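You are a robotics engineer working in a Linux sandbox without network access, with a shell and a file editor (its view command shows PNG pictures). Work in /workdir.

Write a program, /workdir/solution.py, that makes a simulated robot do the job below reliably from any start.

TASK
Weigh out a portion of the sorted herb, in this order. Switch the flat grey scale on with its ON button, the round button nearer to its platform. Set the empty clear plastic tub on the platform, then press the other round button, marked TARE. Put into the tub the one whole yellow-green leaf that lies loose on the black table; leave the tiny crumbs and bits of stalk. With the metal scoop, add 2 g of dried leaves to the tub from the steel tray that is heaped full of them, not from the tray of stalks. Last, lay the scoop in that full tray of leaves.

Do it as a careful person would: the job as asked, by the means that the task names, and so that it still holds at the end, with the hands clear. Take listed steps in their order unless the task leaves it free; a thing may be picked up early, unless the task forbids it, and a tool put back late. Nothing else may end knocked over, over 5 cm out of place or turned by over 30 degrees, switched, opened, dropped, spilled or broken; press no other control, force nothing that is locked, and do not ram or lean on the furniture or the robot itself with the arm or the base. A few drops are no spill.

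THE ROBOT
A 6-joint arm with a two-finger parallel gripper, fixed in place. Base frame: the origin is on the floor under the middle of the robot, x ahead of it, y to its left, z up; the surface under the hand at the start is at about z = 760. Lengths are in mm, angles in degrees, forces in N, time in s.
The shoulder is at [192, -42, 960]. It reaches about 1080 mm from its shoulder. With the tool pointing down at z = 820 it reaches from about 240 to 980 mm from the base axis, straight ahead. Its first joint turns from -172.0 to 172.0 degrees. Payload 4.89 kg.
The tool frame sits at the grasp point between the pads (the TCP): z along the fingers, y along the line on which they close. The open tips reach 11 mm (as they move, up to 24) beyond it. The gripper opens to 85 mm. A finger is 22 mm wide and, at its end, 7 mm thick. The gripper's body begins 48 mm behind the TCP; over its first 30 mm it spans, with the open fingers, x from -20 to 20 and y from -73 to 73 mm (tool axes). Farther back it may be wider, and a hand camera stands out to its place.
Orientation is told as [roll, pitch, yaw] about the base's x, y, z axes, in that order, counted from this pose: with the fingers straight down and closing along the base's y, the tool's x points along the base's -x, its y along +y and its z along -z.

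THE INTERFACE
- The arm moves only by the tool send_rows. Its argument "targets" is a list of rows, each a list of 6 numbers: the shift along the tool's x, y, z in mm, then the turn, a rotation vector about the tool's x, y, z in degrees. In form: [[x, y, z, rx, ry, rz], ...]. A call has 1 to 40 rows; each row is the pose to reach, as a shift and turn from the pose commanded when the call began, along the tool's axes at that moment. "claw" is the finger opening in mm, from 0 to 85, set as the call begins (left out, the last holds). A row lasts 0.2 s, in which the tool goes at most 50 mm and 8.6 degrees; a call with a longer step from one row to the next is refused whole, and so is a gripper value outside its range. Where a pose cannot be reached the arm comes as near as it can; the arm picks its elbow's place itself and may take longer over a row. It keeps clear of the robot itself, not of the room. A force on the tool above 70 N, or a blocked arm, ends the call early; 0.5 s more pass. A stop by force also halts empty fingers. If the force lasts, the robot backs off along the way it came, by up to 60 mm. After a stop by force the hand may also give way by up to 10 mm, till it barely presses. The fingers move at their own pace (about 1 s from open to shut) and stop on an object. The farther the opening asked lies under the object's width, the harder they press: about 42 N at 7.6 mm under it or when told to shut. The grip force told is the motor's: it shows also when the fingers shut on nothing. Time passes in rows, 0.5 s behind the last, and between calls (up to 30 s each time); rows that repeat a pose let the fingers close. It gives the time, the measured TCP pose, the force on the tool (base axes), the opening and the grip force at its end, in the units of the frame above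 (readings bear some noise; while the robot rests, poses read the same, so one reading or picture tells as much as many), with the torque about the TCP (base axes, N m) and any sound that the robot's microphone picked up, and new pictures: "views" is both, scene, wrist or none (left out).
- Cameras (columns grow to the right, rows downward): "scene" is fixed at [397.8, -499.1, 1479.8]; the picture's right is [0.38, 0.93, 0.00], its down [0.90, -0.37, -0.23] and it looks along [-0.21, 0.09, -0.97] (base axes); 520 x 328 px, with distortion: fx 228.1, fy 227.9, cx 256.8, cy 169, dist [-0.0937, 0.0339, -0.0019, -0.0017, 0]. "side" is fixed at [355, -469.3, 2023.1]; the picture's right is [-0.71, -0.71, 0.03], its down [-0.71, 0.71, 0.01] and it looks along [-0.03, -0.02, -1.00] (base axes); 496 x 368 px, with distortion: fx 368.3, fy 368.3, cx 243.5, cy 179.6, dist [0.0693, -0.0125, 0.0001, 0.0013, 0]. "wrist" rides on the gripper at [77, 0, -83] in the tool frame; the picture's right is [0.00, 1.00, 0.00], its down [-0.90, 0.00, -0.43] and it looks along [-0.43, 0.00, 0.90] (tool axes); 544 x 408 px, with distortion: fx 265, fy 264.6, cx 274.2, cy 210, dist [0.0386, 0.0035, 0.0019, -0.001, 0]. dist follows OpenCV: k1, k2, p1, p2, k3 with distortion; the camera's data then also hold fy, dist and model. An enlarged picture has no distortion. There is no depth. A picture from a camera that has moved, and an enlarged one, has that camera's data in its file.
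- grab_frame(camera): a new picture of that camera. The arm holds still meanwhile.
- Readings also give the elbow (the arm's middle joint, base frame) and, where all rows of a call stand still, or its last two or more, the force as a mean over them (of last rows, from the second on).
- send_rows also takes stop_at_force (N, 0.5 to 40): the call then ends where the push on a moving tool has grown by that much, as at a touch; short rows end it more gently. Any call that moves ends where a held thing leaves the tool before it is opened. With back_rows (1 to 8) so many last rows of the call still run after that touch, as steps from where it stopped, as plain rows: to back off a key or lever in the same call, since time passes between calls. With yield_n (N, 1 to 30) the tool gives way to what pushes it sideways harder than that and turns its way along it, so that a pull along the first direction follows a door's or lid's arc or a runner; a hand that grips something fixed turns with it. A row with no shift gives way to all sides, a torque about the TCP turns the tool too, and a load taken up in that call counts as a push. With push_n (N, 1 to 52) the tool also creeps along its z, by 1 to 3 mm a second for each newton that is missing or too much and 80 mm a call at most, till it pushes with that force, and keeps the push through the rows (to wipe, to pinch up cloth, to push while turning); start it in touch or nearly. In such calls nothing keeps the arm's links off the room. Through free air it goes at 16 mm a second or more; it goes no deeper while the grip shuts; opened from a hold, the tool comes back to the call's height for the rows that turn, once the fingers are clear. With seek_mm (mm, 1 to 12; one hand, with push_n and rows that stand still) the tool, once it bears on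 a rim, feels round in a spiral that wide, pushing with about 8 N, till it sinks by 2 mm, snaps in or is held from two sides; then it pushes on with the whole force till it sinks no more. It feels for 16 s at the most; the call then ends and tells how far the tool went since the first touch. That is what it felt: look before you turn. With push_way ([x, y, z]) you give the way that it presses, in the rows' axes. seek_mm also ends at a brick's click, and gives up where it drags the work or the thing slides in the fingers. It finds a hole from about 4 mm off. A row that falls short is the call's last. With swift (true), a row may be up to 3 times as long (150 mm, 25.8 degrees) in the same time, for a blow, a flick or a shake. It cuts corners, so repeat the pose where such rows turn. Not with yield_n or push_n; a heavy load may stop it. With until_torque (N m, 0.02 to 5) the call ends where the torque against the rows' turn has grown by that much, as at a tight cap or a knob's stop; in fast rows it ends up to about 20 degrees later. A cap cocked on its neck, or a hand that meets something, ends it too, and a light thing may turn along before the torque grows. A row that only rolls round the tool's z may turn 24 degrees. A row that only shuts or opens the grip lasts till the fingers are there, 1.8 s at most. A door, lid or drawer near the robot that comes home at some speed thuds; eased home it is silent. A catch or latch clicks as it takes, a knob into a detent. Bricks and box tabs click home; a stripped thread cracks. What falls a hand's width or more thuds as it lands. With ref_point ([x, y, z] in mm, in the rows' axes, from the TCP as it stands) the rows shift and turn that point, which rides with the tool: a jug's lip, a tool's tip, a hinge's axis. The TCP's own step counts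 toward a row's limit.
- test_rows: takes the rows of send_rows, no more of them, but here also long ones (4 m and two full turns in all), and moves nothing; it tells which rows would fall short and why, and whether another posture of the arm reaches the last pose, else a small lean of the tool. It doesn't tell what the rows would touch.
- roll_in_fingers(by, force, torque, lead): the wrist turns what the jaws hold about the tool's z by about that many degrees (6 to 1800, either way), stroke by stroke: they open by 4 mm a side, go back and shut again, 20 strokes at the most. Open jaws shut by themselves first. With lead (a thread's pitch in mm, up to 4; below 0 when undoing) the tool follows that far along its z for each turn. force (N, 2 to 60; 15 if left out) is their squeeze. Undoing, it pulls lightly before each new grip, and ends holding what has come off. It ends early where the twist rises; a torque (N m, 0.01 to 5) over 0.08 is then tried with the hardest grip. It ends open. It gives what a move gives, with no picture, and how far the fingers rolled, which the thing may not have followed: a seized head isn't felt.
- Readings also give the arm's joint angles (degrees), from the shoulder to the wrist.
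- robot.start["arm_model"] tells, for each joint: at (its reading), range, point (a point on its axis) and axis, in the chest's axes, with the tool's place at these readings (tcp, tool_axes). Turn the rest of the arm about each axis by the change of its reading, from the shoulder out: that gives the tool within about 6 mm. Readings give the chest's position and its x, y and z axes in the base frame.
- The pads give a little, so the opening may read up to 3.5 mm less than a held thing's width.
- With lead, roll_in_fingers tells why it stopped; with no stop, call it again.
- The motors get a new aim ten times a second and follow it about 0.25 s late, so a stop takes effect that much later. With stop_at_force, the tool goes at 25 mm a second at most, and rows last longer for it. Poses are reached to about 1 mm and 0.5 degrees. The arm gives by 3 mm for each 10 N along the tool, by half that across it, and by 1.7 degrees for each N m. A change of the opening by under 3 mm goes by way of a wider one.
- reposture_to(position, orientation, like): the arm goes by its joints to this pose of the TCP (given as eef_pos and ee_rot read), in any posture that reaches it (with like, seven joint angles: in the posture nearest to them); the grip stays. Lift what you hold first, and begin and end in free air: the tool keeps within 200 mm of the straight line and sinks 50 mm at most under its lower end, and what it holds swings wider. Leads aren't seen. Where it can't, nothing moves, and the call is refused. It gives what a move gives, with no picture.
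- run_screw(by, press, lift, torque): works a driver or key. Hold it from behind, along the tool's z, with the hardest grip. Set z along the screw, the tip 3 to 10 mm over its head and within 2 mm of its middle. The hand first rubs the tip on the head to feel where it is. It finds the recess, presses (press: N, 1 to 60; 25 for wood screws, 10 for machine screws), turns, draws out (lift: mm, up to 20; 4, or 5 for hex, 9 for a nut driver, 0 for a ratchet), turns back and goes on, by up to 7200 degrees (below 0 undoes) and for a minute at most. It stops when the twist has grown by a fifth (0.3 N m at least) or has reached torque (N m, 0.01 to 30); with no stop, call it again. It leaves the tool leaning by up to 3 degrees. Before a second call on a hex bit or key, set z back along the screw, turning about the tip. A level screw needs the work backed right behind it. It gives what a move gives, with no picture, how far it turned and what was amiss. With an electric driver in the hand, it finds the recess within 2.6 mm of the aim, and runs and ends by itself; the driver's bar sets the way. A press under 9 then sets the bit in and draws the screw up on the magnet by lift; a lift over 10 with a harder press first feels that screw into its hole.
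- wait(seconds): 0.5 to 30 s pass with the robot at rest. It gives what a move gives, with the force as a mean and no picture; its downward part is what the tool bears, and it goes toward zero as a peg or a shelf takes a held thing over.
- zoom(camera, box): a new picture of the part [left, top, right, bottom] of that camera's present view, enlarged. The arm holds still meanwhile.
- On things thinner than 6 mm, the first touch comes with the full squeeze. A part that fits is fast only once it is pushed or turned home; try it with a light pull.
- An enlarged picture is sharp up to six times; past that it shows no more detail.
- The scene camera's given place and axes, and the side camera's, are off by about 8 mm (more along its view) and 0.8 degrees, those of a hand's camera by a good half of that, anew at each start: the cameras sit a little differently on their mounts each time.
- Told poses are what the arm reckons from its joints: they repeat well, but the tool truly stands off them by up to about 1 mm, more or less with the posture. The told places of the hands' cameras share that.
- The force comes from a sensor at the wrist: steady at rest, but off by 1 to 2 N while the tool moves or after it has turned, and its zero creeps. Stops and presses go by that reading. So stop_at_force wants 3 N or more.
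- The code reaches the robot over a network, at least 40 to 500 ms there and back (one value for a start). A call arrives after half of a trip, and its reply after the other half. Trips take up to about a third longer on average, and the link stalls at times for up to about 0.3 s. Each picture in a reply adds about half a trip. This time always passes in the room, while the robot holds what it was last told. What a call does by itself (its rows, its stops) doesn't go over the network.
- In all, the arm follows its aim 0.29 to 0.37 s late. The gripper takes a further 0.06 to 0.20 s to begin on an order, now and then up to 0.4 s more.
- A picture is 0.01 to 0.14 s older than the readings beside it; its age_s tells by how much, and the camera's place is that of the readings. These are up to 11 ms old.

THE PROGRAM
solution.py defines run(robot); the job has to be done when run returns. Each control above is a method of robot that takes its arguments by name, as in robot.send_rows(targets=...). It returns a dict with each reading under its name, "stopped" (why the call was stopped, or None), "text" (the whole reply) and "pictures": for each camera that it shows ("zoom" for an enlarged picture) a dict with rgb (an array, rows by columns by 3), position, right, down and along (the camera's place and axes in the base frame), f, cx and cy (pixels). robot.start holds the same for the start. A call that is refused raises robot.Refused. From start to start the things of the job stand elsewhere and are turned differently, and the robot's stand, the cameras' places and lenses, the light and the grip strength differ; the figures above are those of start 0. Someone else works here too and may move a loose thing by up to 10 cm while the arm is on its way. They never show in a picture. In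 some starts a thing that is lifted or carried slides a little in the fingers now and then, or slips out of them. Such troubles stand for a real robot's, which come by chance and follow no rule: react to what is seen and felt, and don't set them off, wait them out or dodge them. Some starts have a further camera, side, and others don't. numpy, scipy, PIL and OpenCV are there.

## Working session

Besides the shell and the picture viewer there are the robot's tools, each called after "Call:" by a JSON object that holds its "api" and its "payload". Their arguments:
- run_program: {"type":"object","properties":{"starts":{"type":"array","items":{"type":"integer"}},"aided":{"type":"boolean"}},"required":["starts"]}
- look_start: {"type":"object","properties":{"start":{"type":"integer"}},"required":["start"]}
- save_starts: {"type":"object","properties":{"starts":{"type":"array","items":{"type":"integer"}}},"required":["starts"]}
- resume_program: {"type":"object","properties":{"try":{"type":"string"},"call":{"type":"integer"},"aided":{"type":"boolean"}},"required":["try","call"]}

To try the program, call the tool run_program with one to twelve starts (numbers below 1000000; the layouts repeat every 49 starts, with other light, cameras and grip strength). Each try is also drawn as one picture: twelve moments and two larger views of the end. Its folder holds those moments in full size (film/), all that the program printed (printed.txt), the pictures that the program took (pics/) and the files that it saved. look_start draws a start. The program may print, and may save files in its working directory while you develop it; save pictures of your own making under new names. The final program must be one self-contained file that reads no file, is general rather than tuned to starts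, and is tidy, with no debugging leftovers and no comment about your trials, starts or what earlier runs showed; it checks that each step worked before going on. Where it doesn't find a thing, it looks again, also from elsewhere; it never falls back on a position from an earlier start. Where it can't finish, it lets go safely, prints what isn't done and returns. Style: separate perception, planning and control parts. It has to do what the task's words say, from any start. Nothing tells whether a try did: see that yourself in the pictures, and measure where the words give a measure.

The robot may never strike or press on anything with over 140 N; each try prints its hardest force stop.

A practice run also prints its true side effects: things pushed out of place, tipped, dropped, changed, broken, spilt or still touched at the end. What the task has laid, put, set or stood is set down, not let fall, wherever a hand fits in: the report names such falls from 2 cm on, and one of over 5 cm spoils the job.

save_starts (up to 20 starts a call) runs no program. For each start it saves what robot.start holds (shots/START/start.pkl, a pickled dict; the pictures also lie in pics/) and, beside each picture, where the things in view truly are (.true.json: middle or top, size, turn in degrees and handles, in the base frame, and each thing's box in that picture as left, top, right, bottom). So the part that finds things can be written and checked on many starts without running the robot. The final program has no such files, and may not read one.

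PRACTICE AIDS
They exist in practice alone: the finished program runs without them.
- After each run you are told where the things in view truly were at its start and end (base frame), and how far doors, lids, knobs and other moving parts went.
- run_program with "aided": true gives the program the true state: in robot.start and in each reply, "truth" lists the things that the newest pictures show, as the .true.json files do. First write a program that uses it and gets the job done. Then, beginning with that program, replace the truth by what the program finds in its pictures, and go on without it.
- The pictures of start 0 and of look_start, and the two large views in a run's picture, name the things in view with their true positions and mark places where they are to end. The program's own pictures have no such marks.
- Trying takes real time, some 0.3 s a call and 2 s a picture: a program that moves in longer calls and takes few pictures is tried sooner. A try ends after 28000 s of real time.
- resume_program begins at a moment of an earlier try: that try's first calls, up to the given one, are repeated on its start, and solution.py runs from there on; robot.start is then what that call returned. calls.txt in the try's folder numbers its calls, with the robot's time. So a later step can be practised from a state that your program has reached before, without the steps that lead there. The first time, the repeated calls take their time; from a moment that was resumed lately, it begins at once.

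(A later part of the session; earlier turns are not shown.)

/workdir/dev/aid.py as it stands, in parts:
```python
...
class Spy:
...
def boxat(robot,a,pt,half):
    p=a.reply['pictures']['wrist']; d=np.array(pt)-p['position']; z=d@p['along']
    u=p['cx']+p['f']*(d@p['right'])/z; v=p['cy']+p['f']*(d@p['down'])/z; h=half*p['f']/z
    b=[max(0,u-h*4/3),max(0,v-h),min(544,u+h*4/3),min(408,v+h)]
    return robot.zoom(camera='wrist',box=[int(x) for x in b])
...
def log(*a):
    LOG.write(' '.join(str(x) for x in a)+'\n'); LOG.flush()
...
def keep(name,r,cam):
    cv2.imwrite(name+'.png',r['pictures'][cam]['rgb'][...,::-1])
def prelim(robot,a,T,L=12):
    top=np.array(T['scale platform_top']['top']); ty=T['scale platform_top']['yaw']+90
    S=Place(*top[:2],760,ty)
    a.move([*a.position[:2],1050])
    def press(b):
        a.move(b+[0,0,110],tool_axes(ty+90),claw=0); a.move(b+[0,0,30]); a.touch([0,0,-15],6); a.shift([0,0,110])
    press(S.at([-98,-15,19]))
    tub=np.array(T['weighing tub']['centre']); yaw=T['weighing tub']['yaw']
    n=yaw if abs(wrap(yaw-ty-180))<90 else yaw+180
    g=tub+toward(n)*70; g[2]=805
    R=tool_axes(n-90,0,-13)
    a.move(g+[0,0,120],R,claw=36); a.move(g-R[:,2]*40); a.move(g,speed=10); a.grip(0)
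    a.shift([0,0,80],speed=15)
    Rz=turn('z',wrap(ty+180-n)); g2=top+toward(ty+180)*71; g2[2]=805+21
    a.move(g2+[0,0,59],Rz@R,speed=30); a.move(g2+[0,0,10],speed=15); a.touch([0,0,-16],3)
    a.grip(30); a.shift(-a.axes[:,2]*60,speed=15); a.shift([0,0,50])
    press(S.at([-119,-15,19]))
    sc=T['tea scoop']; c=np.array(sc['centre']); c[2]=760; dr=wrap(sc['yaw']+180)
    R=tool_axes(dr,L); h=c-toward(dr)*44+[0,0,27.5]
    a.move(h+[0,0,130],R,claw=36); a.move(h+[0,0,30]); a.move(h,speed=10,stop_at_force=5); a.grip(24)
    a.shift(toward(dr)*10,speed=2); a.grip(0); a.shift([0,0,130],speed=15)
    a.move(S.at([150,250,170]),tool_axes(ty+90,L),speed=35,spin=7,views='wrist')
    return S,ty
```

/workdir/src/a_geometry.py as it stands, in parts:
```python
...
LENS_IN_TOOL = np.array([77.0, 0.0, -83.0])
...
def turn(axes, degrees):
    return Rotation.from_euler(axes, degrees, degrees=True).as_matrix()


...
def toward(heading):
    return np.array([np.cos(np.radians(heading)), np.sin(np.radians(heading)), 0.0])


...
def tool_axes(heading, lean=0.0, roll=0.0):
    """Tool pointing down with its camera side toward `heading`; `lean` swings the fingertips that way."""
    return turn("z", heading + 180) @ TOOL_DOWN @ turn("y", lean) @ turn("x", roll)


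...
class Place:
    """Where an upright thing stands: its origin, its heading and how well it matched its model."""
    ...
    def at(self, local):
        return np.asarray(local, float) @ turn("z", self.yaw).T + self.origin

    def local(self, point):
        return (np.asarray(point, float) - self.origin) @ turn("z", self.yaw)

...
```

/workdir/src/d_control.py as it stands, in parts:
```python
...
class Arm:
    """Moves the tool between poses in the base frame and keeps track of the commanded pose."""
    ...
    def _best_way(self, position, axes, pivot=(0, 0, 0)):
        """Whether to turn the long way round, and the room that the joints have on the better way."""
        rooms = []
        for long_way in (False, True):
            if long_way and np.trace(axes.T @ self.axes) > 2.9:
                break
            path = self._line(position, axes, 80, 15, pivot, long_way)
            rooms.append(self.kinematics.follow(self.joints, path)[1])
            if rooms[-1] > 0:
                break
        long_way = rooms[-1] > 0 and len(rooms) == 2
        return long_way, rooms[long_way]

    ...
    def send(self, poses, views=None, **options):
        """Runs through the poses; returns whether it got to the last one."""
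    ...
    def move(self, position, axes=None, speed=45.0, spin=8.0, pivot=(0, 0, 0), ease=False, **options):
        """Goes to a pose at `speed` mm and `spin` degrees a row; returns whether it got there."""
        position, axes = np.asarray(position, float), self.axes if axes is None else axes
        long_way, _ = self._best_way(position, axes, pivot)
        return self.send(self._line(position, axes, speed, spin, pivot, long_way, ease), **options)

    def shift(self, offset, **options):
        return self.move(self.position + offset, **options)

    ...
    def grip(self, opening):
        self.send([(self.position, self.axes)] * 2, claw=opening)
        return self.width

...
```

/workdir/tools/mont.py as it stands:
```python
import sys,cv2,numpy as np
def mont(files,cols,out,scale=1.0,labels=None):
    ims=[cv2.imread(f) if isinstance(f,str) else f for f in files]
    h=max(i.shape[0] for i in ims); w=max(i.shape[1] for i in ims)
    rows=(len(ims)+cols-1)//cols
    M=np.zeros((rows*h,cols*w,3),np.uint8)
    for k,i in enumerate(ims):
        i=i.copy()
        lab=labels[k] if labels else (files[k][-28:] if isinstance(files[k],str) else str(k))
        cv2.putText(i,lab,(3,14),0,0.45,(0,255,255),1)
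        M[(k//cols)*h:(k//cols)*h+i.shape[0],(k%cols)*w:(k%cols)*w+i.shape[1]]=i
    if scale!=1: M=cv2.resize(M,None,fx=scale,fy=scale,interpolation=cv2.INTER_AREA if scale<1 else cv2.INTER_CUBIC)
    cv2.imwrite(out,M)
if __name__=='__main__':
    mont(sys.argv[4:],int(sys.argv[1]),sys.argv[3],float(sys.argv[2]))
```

View /workdir/view/r14_final.png

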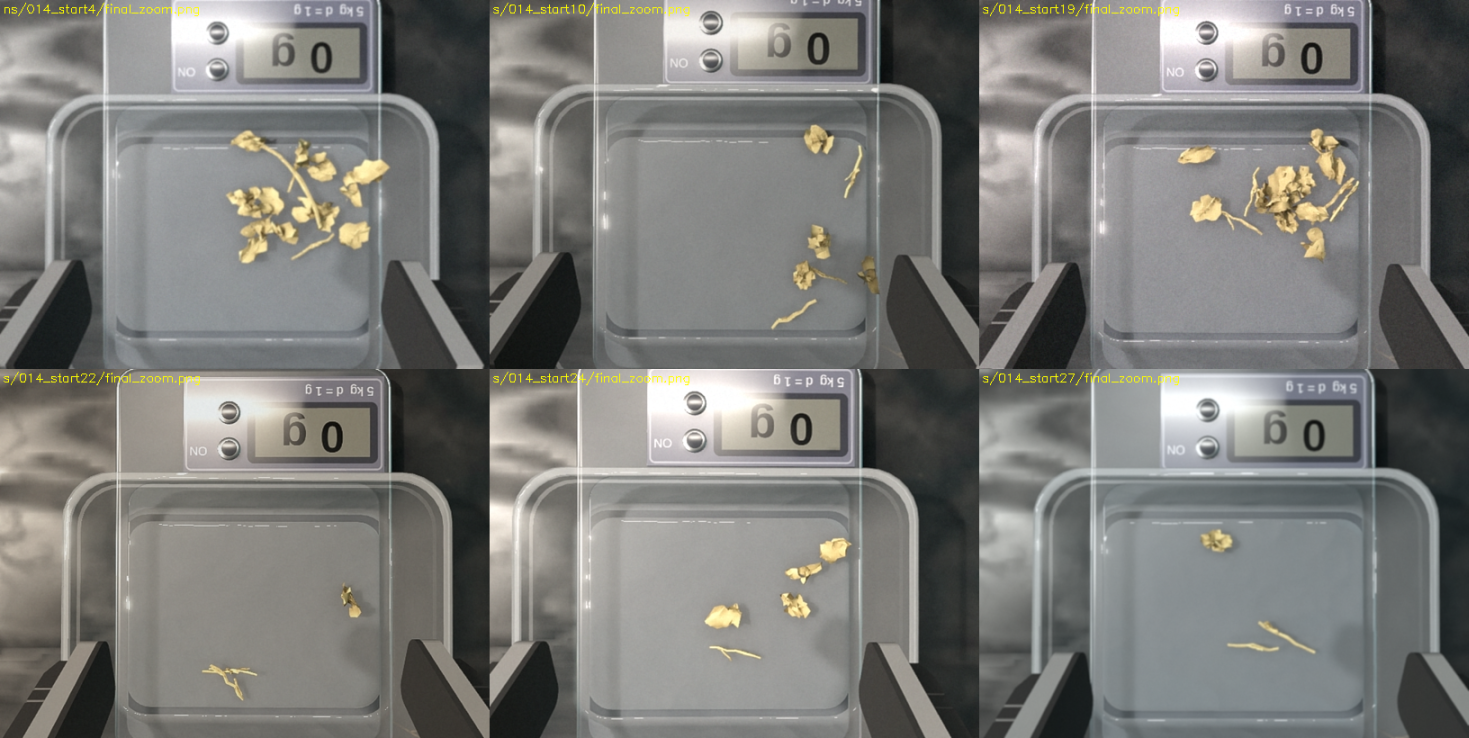

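View /workdir/view/r14_4_w.png

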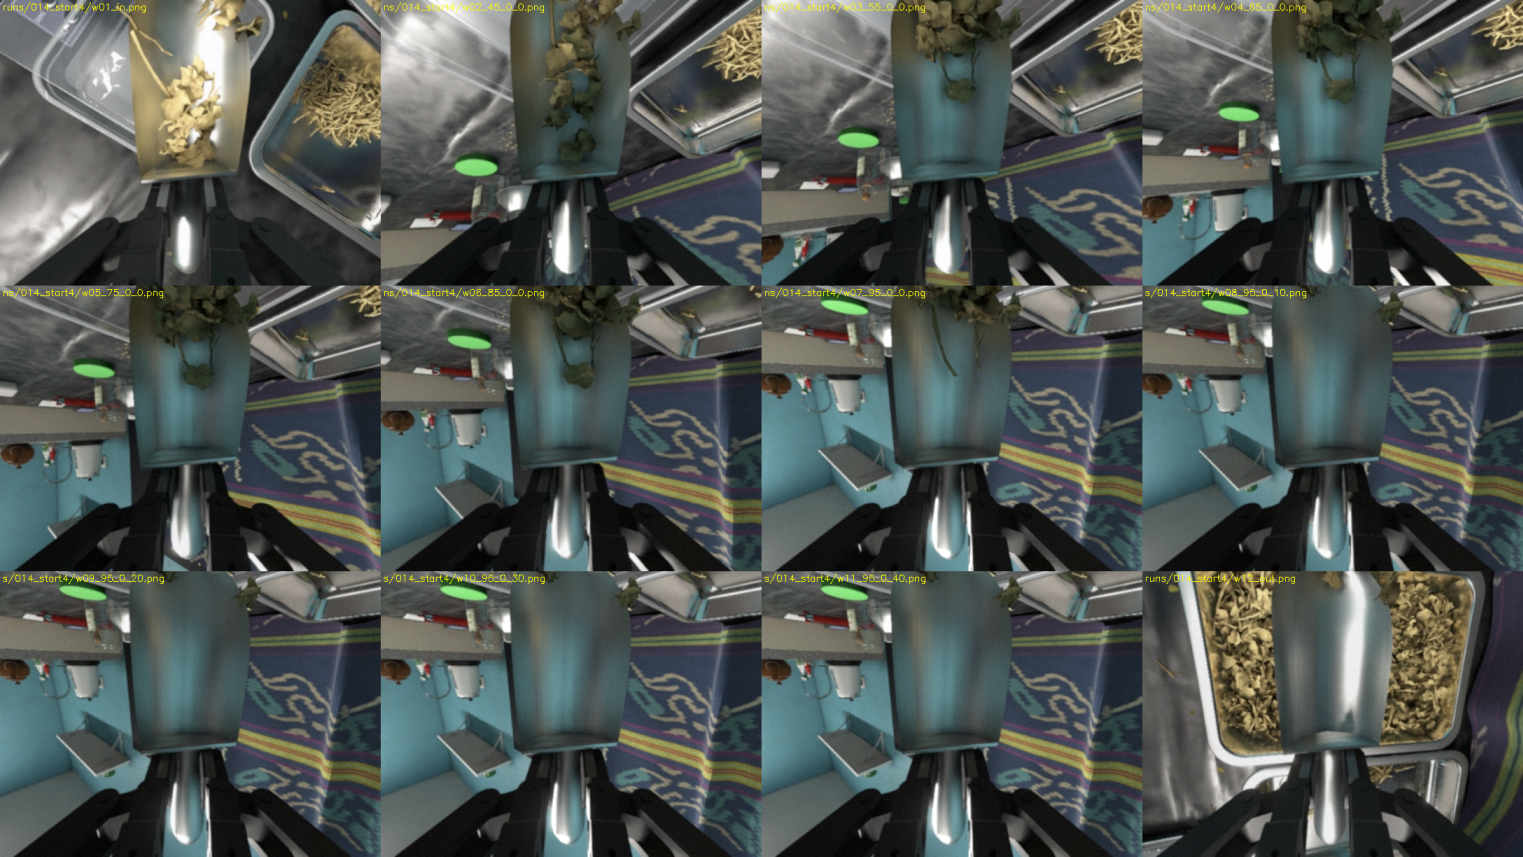

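```bash
cd /workdir && ls runs; cat runs/014_start4/printed.txt | tail -30; cat runs/014_start4/log.txt | head -30
```

```text
003_start5
004_start5
005_start5
006_start5
007_start5
008_start5
009_start5
010_start5
011_start2
011_start4
011_start7
012_start4
013_start4
014_start10
014_start12
014_start13
014_start19
014_start22
014_start24
014_start27
014_start4
   stop: stopped in row 8: the force on the tool changed by as much as was asked; the commanded pos [583.1, -264.8, 801.0] [0.1, -0.2, 1.1]
   stop: stopped in row 8: the force on the tool changed by as much as was asked; the commanded pos [610.2, -249.4, 825.3] [-0.2, 0.2, 0.1]
   stop: stopped in row 7: the force on the tool changed by as much as was asked; the commanded pos [561.9, -264.9, 801.2] [0.1, 0.1, 1.7]
   stop: stopped in row 12: the arm was blocked (hand on something outside); the commanded pose is  [894.8, 71.6, 970.9] [0.4, 0.7, 1.8]
[210. 234. 110.] 35 0 60 18.4 [-10.4, 45.1, 0.0, 62.2, 123.6, 109.5, 71.8] 68.2
[210. 234.  40.] 35 0 60 18.4 [-10.4, 48.8, 0.0, 66.2, 131.3, 109.5, 71.8] 69.9
[210. 249.  11.] 35 0 60 18.4 [-9.4, 50.4, 0.0, 67.4, 133.9, 109.5, 72.9] 72.5
[210. 319.  11.] 30 0 62 18.4 [-6.1, 50.4, 0.0, 67.5, 132.2, 106.0, 77.6] 75.6
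[210. 329.  50.] 0 0 61 18.4 [-16.3, 50.7, 0.0, 67.0, 125.9, 75.0, 73.5] 80.2
[210. 344. 150.] -40 0 56 18.4 [-23.7, 55.5, 0.0, 62.7, 106.8, 37.7, 64.1] 83.2
[210. 344. 140.] -10 0 60 18.4 [-18.1, 47.2, 0.0, 63.3, 115.4, 65.4, 72.7] 87.7
[  0.   0. 130.] -10 0 45 18.4 [-42.0, 53.1, 0.0, 47.6, 81.7, 73.5, 10.1] 93.1
[ 0.  0. 85.] 30 0 63 18.4 [-38.1, 31.5, 0.0, 90.9, 142.5, 83.8, 13.5] 95.9
[ 0.  0. 72.] 45 0 61 18.4 [-35.8, 28.5, 0.0, 103.4, 166.4, 88.9, 13.3] 97.6
[ 0.  0. 72.] 55 0 54 18.4 [-34.0, 27.9, 0.0, 110.3, 182.4, 92.7, 12.9] 99.8
[ 0.  0. 72.] 65 0 49 18.4 [-32.1, 29.3, 0.0, 115.5, 198.0, 96.6, 11.2] 101.8
[ 0.  0. 72.] 75 0 45 18.4 [-30.0, 33.1, 0.0, 119.3, 215.4, 100.5, 8.6] 103.8
[ 0.  0. 72.] 85 0 41 18.4 [-28.1, 38.6, 0.0, 121.0, 232.1, 103.7, 5.7] 106.0
[ 0.  0. 72.] 95 0 24 18.4 [-26.2, 45.6, 0.0, 120.5, 248.7, 106.8, 1.2] 108.0
[ 0.  0. 72.] 95 0 24 18.4 [-26.2, 45.6, 0.0, 120.5, 248.6, 106.8, 1.2] 109.8
[ 0.  0. 72.] 95 0 24 18.4 [-26.2, 45.6, 0.0, 120.5, 248.6, 106.8, 1.2] 114.0
[ 0.  0. 72.] 95 0 24 18.4 [-26.2, 45.5, 0.0, 120.6, 248.6, 106.7, 1.2] 118.1
[ 0.  0. 72.] 95 0 24 18.4 [-26.2, 45.6, 0.0, 120.6, 248.6, 106.7, 1.2] 122.3
[  0.   0. 130.] 10 0 43 18.4 [-40.4, 38.9, 0.0, 69.7, 109.5, 78.0, 12.5] 128.8
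[210. 344. 140.] 0 0 61 18.4 [-15.2, 45.3, 0.0, 62.9, 116.7, 75.3, 74.7] 132.7
[210. 324.  70.] 80 0 12 18.4 [11.1, 57.4, 0.0, 53.4, 116.5, 158.3, 88.7] 137.6
[210. 354.  45.] 5 0 27 18.4 [-12.7, 49.7, 0.0, 67.7, 127.6, 80.6, 76.4] 143.1
```

```bash
cd /workdir && python3 -c "
import json
for t in json.load(open('shots/4/pics/000_side.true.json')) if True else []:
    print(t)
" 2>&1 | cut -c1-330 | head -50; ls runs/013_start4 runs/012_start4 runs/013_start4/pics | head -120 | tr '\n' ' '
```

```text
time_s
things
runs/012_start4: calls.txt film film.png pics printed.txt solution.py  runs/013_start4: calls.txt film film.png log.txt pics printed.txt solution.py  runs/013_start4/pics: 043_wrist.json 043_wrist.png 044_side.json 044_side.png 045_scene.json 045_scene.png 053_wrist.json 053_wrist.png 054_wrist.json 054_wrist.png 057_wrist.json 057_wrist.png 060_wrist.json 060_wrist.png 062_wrist.json 062_wrist.png 063_wrist.json 063_wrist.png 066_wrist.json 066_wrist.png 067_wrist.json 067_wrist.png 075_wrist.json 075_wrist.png 076_wrist.json 076_wrist.png 079_wrist.json 079_wrist.png 082_wrist.json 082_wrist.png 083_wrist.json 083_wrist.png 084_wrist.json 084_wrist.png 087_wrist.json 087_wrist.png 088_wrist.json 088_wrist.png 096_wrist.json 096_wrist.png 097_wrist.json 097_wrist.png 099_wrist.json 099_wrist.png 102_wrist.json 102_wrist.png 103_wrist.json 103_wrist.png 104_wrist.json 104_wrist.png 107_wrist.json 107_wrist.png 108_wrist.json 108_wrist.png 115_wrist.json 115_wrist.png 117_wrist.json 117_wrist.png 119_wrist.json 119_wrist.png 122_wrist.json 122_wrist.png 123_wrist.json 123_wrist.png 124_wrist.json 124_wrist.png 126_wrist.json 126_wrist.png 128_wrist.json 128_wrist.png 135_wrist.json 135_wrist.png 136_wrist.json 136_wrist.png 138_wrist.json 138_wrist.png 141_wrist.json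 141_wrist.png 142_wrist.json 142_wrist.png 143_wrist.json 143_wrist.png 145_wrist.json 145_wrist.png 147_wrist.json 147_wrist.png 154_wrist.json 154_wrist.png 155_wrist.json 155_wrist.png 157_wrist.json 157_wrist.png 160_wrist.json 160_wrist.png 161_wrist.json 161_wrist.png 162_wrist.json 162_wrist.png 164_wrist.json 164_wrist.png 165_wrist.json 165_wrist.png 
```

```bash
cd /workdir && python3 -c "
import json
for t in json.load(open('shots/4/pics/000_side.true.json'))['things']:
    print(t)
" 2>&1 | cut -c1-260 | head -50; cat runs/013_start4/calls.txt | sed -n '30,75p' | cut -c1-150; cat runs/013_start4/log.txt | cut -c1-60 | head -40
```

```text
{'name': 'scale power button', 'centre': [584.0, -265.0, 777.0], 'handles': [[584.0, -265.0, 779.0]], 'moves': 'slides', 'axis': [0.0, 0.0, -1.0], 'now': -0.0, 'shut_open': [0.0, 2.0]}
{'name': 'weighing tub', 'centre': [503.0, -633.0, 782.0], 'size': [148.0, 188.0, 44.0], 'yaw': -84.0, 'tilt': 0, 'foot_top_z': [760.0, 804.0], 'box': [280, 262, 345, 329]}
{'name': 'scale platform', 'top': [681.0, -250.0, 781.0], 'size': [144.0, 150.0], 'yaw': -90.0}
{'name': 'scale tare button', 'centre': [562.0, -265.0, 777.0], 'handles': [[562.0, -265.0, 779.0]], 'moves': 'slides', 'axis': [0.0, 0.0, -1.0], 'now': -0.0, 'shut_open': [0.0, 2.0]}
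{'name': 'stemmed leaf', 'centre': [598.0, -19.0, 763.0], 'size': [44.0, 26.0, 6.0], 'yaw': 137.0, 'tilt': 0, 'foot_top_z': [760.0, 766.0], 'box': [233, 139, 242, 145]}
{'name': 'tea scoop', 'centre': [587.0, 220.0, 777.0], 'size': [169.0, 59.0, 35.0], 'yaw': 122.0, 'tilt': 0, 'foot_top_z': [760.0, 795.0], 'handles': [[561.0, 263.0, 780.0]], 'box': [185, 85, 224, 108]}
{'name': 'herb tray', 'centre': [941.0, 44.0, 782.0], 'size': [226.0, 320.0, 45.0], 'yaw': -90.0, 'tilt': 0, 'foot_top_z': [760.0, 805.0], 'box': [255, 42, 348, 121]}
{'name': 'herb tray', 'top': [941.0, 44.0, 763.0], 'size': [170.0, 264.0], 'yaw': -90.0}
30 68.3 s send_rows
31 72.4 s send_rows
32 72.9 s grab_frame
33 73.3 s grab_frame
34 76.2 s send_rows
35 78.0 s send_rows
36 80.3 s send_rows
37 82.5 s send_rows
38 86.8 s send_rows
39 90.6 s send_rows
40 93.1 s send_rows
41 95.8 s send_rows
42 102.7 s send_rows
43 105.9 s send_rows
44 108.8 s send_rows
45 111.1 s send_rows
46 113.6 s send_rows
47 117.8 s send_rows
48 120.9 s send_rows
49 123.0 s send_rows
50 126.8 s send_rows
51 128.5 s send_rows
52 130.9 s send_rows
53 133.0 s send_rows
54 137.4 s send_rows
55 141.2 s send_rows
56 143.7 s send_rows
57 146.4 s send_rows
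58 153.3 s send_rows
59 156.5 s send_rows
60 159.4 s send_rows
61 161.8 s send_rows
62 164.2 s send_rows
63 168.4 s send_rows
64 171.5 s send_rows
65 173.6 s send_rows
66 177.3 s send_rows
67 179.1 s send_rows
68 181.4 s send_rows
69 183.8 s send_rows
70 188.1 s send_rows
71 191.7 s send_rows
72 194.2 s send_rows
73 196.9 s send_rows
74 203.3 s send_rows
75 206.4 s send_rows
room 60
[190. 234. 110.] 35 0 [-5.0, 0.4, -9.0] 18.4 [876.0, -77.0, 
room 60
[190. 234.  40.] 35 0 [-4.6, -0.5, -8.0] 18.4 [876.0, -77.0,
room 60
[190. 249.  12.] 35 0 [0.8, 0.6, 2.1] 18.4 [876.0, -60.0, 83
room 64
[190. 279.  12.] 30 0 [0.3, -1.1, -1.6] 18.4 [876.0, -36.0, 
room 63
[190. 289.  50.] 0 0 [0.7, -0.9, -0.4] 18.4 [876.0, -43.0, 8
room 59
[190. 344. 150.] -40 0 [-0.5, -1.5, -4.8] 18.4 [877.0, 23.0,
room 62
[190. 344. 140.] -10 0 [-0.5, -0.7, -4.0] 18.4 [875.0, 11.0,
room 7
[  0. -30. 130.] -10 0 [0.9, -0.1, -0.6] 18.4 [762.0, -304.0
room 45
[  0. -30.  80.] 40 0 [1.9, -0.1, 1.2] 18.4 [735.0, -294.0, 
room 43
[  0. -30.  70.] 80 0 [3.1, 0.0, 2.5] 18.4 [686.0, -277.0, 9
room 16
[  0. -30.  70.] 100 0 [2.9, 0.1, 2.7] 18.4 [658.0, -266.0, 
room 36
[  0. -30. 130.] 0 0 [0.8, -0.4, -0.3] 18.4 [761.0, -303.0, 
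room 47
[  0.  20. 150.] 0 0 [0.0, -0.3, -3.5] 18.4 [686.0, -313.0, 
room 76
[ 60.  20. 170.] 0 -20 [-0.5, -0.6, -3.4] 18.4 [741.0, -313.
room 49
[250. 234. 110.] 35 0 [0.0, -0.5, -1.4] 18.4 [936.0, -76.0, 
room 53
[250. 234.  40.] 35 0 [0.3, -0.5, -1.5] 18.4 [936.0, -77.0, 
room 54
[250. 249.  12.] 35 0 [0.0, -0.2, 0.7] 18.4 [936.0, -61.0, 8
room 55
[250. 279.  12.] 30 0 [0.1, -0.4, -1.3] 18.4 [936.0, -36.0, 
room 52
[250. 289.  50.] 0 0 [0.2, 0.3, 0.6] 18.4 [936.0, -43.0, 824
room 49
[250. 344. 150.] -40 0 [-0.2, -1.3, -4.8] 18.4 [936.0, 24.0,
```

```bash
cd /workdir && python3 tools/mont.py 4 0.7 view/r13.png runs/013_start4/pics/{082,083,084,087,088,102,103,104,107,108,122,124}_wrist.png
```

```text
(no output)
```

View /workdir/view/r13.png

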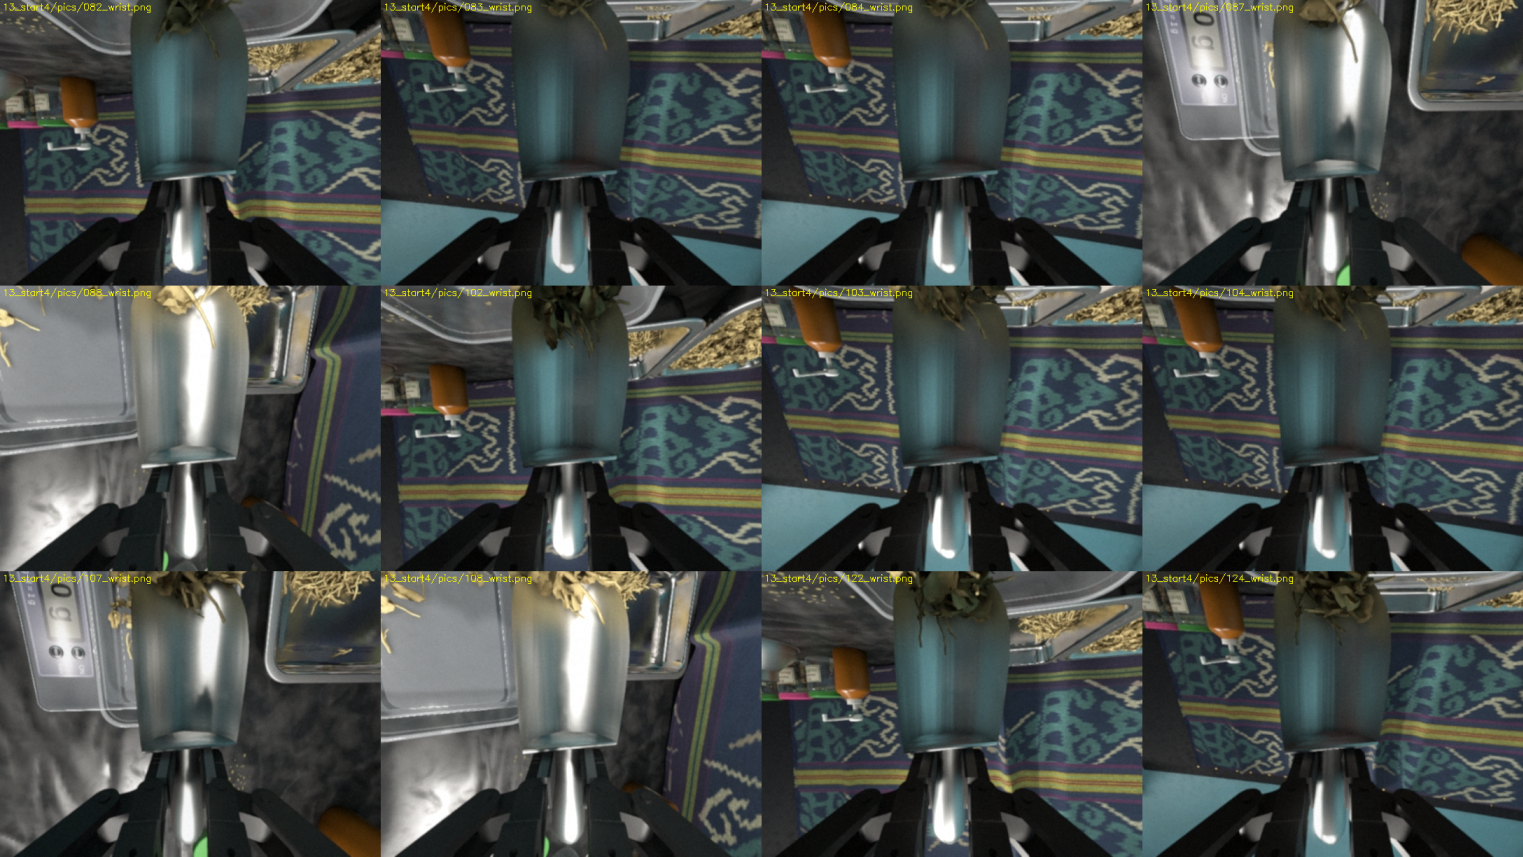

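```bash
cd /workdir && sed -i 's/long_way = rooms\[-1\] > 0 and len(rooms) == 2/long_way = bool(rooms[-1] > 0) and len(rooms) == 2/' src/d_control.py && python3 - <<'E'
s=open('dev/aid.py').read()
s=s.replace("def prelim(robot,a,T,L=12):","def prelim(robot,a,T,L=12,tare=True):").replace("    press(S.at([-119,-15,19]))","    if tare: press(S.at([-119,-15,19]))")
open('dev/aid.py','w').write(s)
E
cat > dev/e13.py <<'E'
def run(robot):
    robot=Spy(robot); a=Arm(robot); T=robot.T; L=12
    mode={328:0,579:1,522:2,462:3,271:4,494:5,516:6,555:7}[int(robot.start['eef_pos'][0])]
    robot.grab_frame(camera='side')
    S,ty=prelim(robot,a,T,tare=mode%2==1); Y=Place(*S.at([260,294,0])[:2],760,ty)
    G=turn('x',-12)@tool_axes(0,L); tip=G.T@np.array([116.5,0,-21])
    def go(t,pitch,roll=0,hd=90,**kw):
        R=turn('z',ty+hd)@turn('y',pitch)@turn('x',roll)@G
        room=round(a.room(t-R@tip,R))
        a.move(t-R@tip,R,pivot=tip,**kw)
        log(S.local(t).round(),pitch,roll,room,a.width,a.reply['time_s'],a.reply['wrist_force'])
    def shake(d,n=3,**kw):
        p,R=a.position,a.axes
        a.send([(p+np.array(d)*s,R) for s in [1,-1]*n+[0]],swift=True,**kw)
    for k,(x,y0) in enumerate([(-60,-45),(0,-45),(-100,-45),(-30,-30),(-80,-30),(-50,-50)]):
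        stroke=70 if mode<4 else 55
        go(Y.at([x,y0-15,110]),35,speed=30,spin=6)
        go(Y.at([x,y0-15,40]),35,speed=20)
        go(Y.at([x,y0,11]),35,speed=5,stop_at_force=8)
        go(Y.at([x,y0+stroke,11]),30,speed=8)
        go(Y.at([x,y0+10+stroke,50]),0,speed=6,spin=3)
        go(Y.at([x,50,150]),-40,speed=20,spin=6)
        shake(toward(ty+90)*20,views='wrist'); keep(f'c{k}_a_load',a.reply,'wrist')
        go(Y.at([x,50,140]),-10,speed=20,spin=6)
        hd=125
        go(S.at([10,-10,130]),-10,hd=hd,speed=35,spin=6,ease=True)
        go(S.at([10,-20,85]),30,hd=hd,speed=25,spin=7)
        go(S.at([10,-20,72]),95,hd=hd,speed=20,spin=5)
        d=toward(ty+hd); shake(d*6); shake(d*10,views='wrist'); keep(f'c{k}_b_poured',a.reply,'wrist')
        go(S.at([0,0,130]),10,hd=hd,speed=25,spin=7)
        go(S.at([150,110,200]),-5,speed=35,spin=7,views='wrist'); keep(f'c{k}_c_look',a.reply,'wrist')
        keep(f'c{k}_d_zoom',boxat(robot,a,S.at([-25,0,23]),85),'zoom')
    go(Y.at([-50,50,140]),0,speed=35,spin=6)
    go(Y.at([0,45,30]),8,hd=45,speed=25,spin=7); a.grip(35); a.shift([0,0,150])
    R=tool_axes(ty+180,25.5); a.move(S.at([-30,0,260])-R@LENS_IN_TOOL,R,claw=85,views='wrist'); keep('final_wrist',a.reply,'wrist')
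    keep('final_zoom',boxat(robot,a,S.at([-30,0,25]),105),'zoom')
E
cat src/a_geometry.py src/d_control.py dev/aid.py dev/e13.py > solution.py
```

```text
(no output)
```

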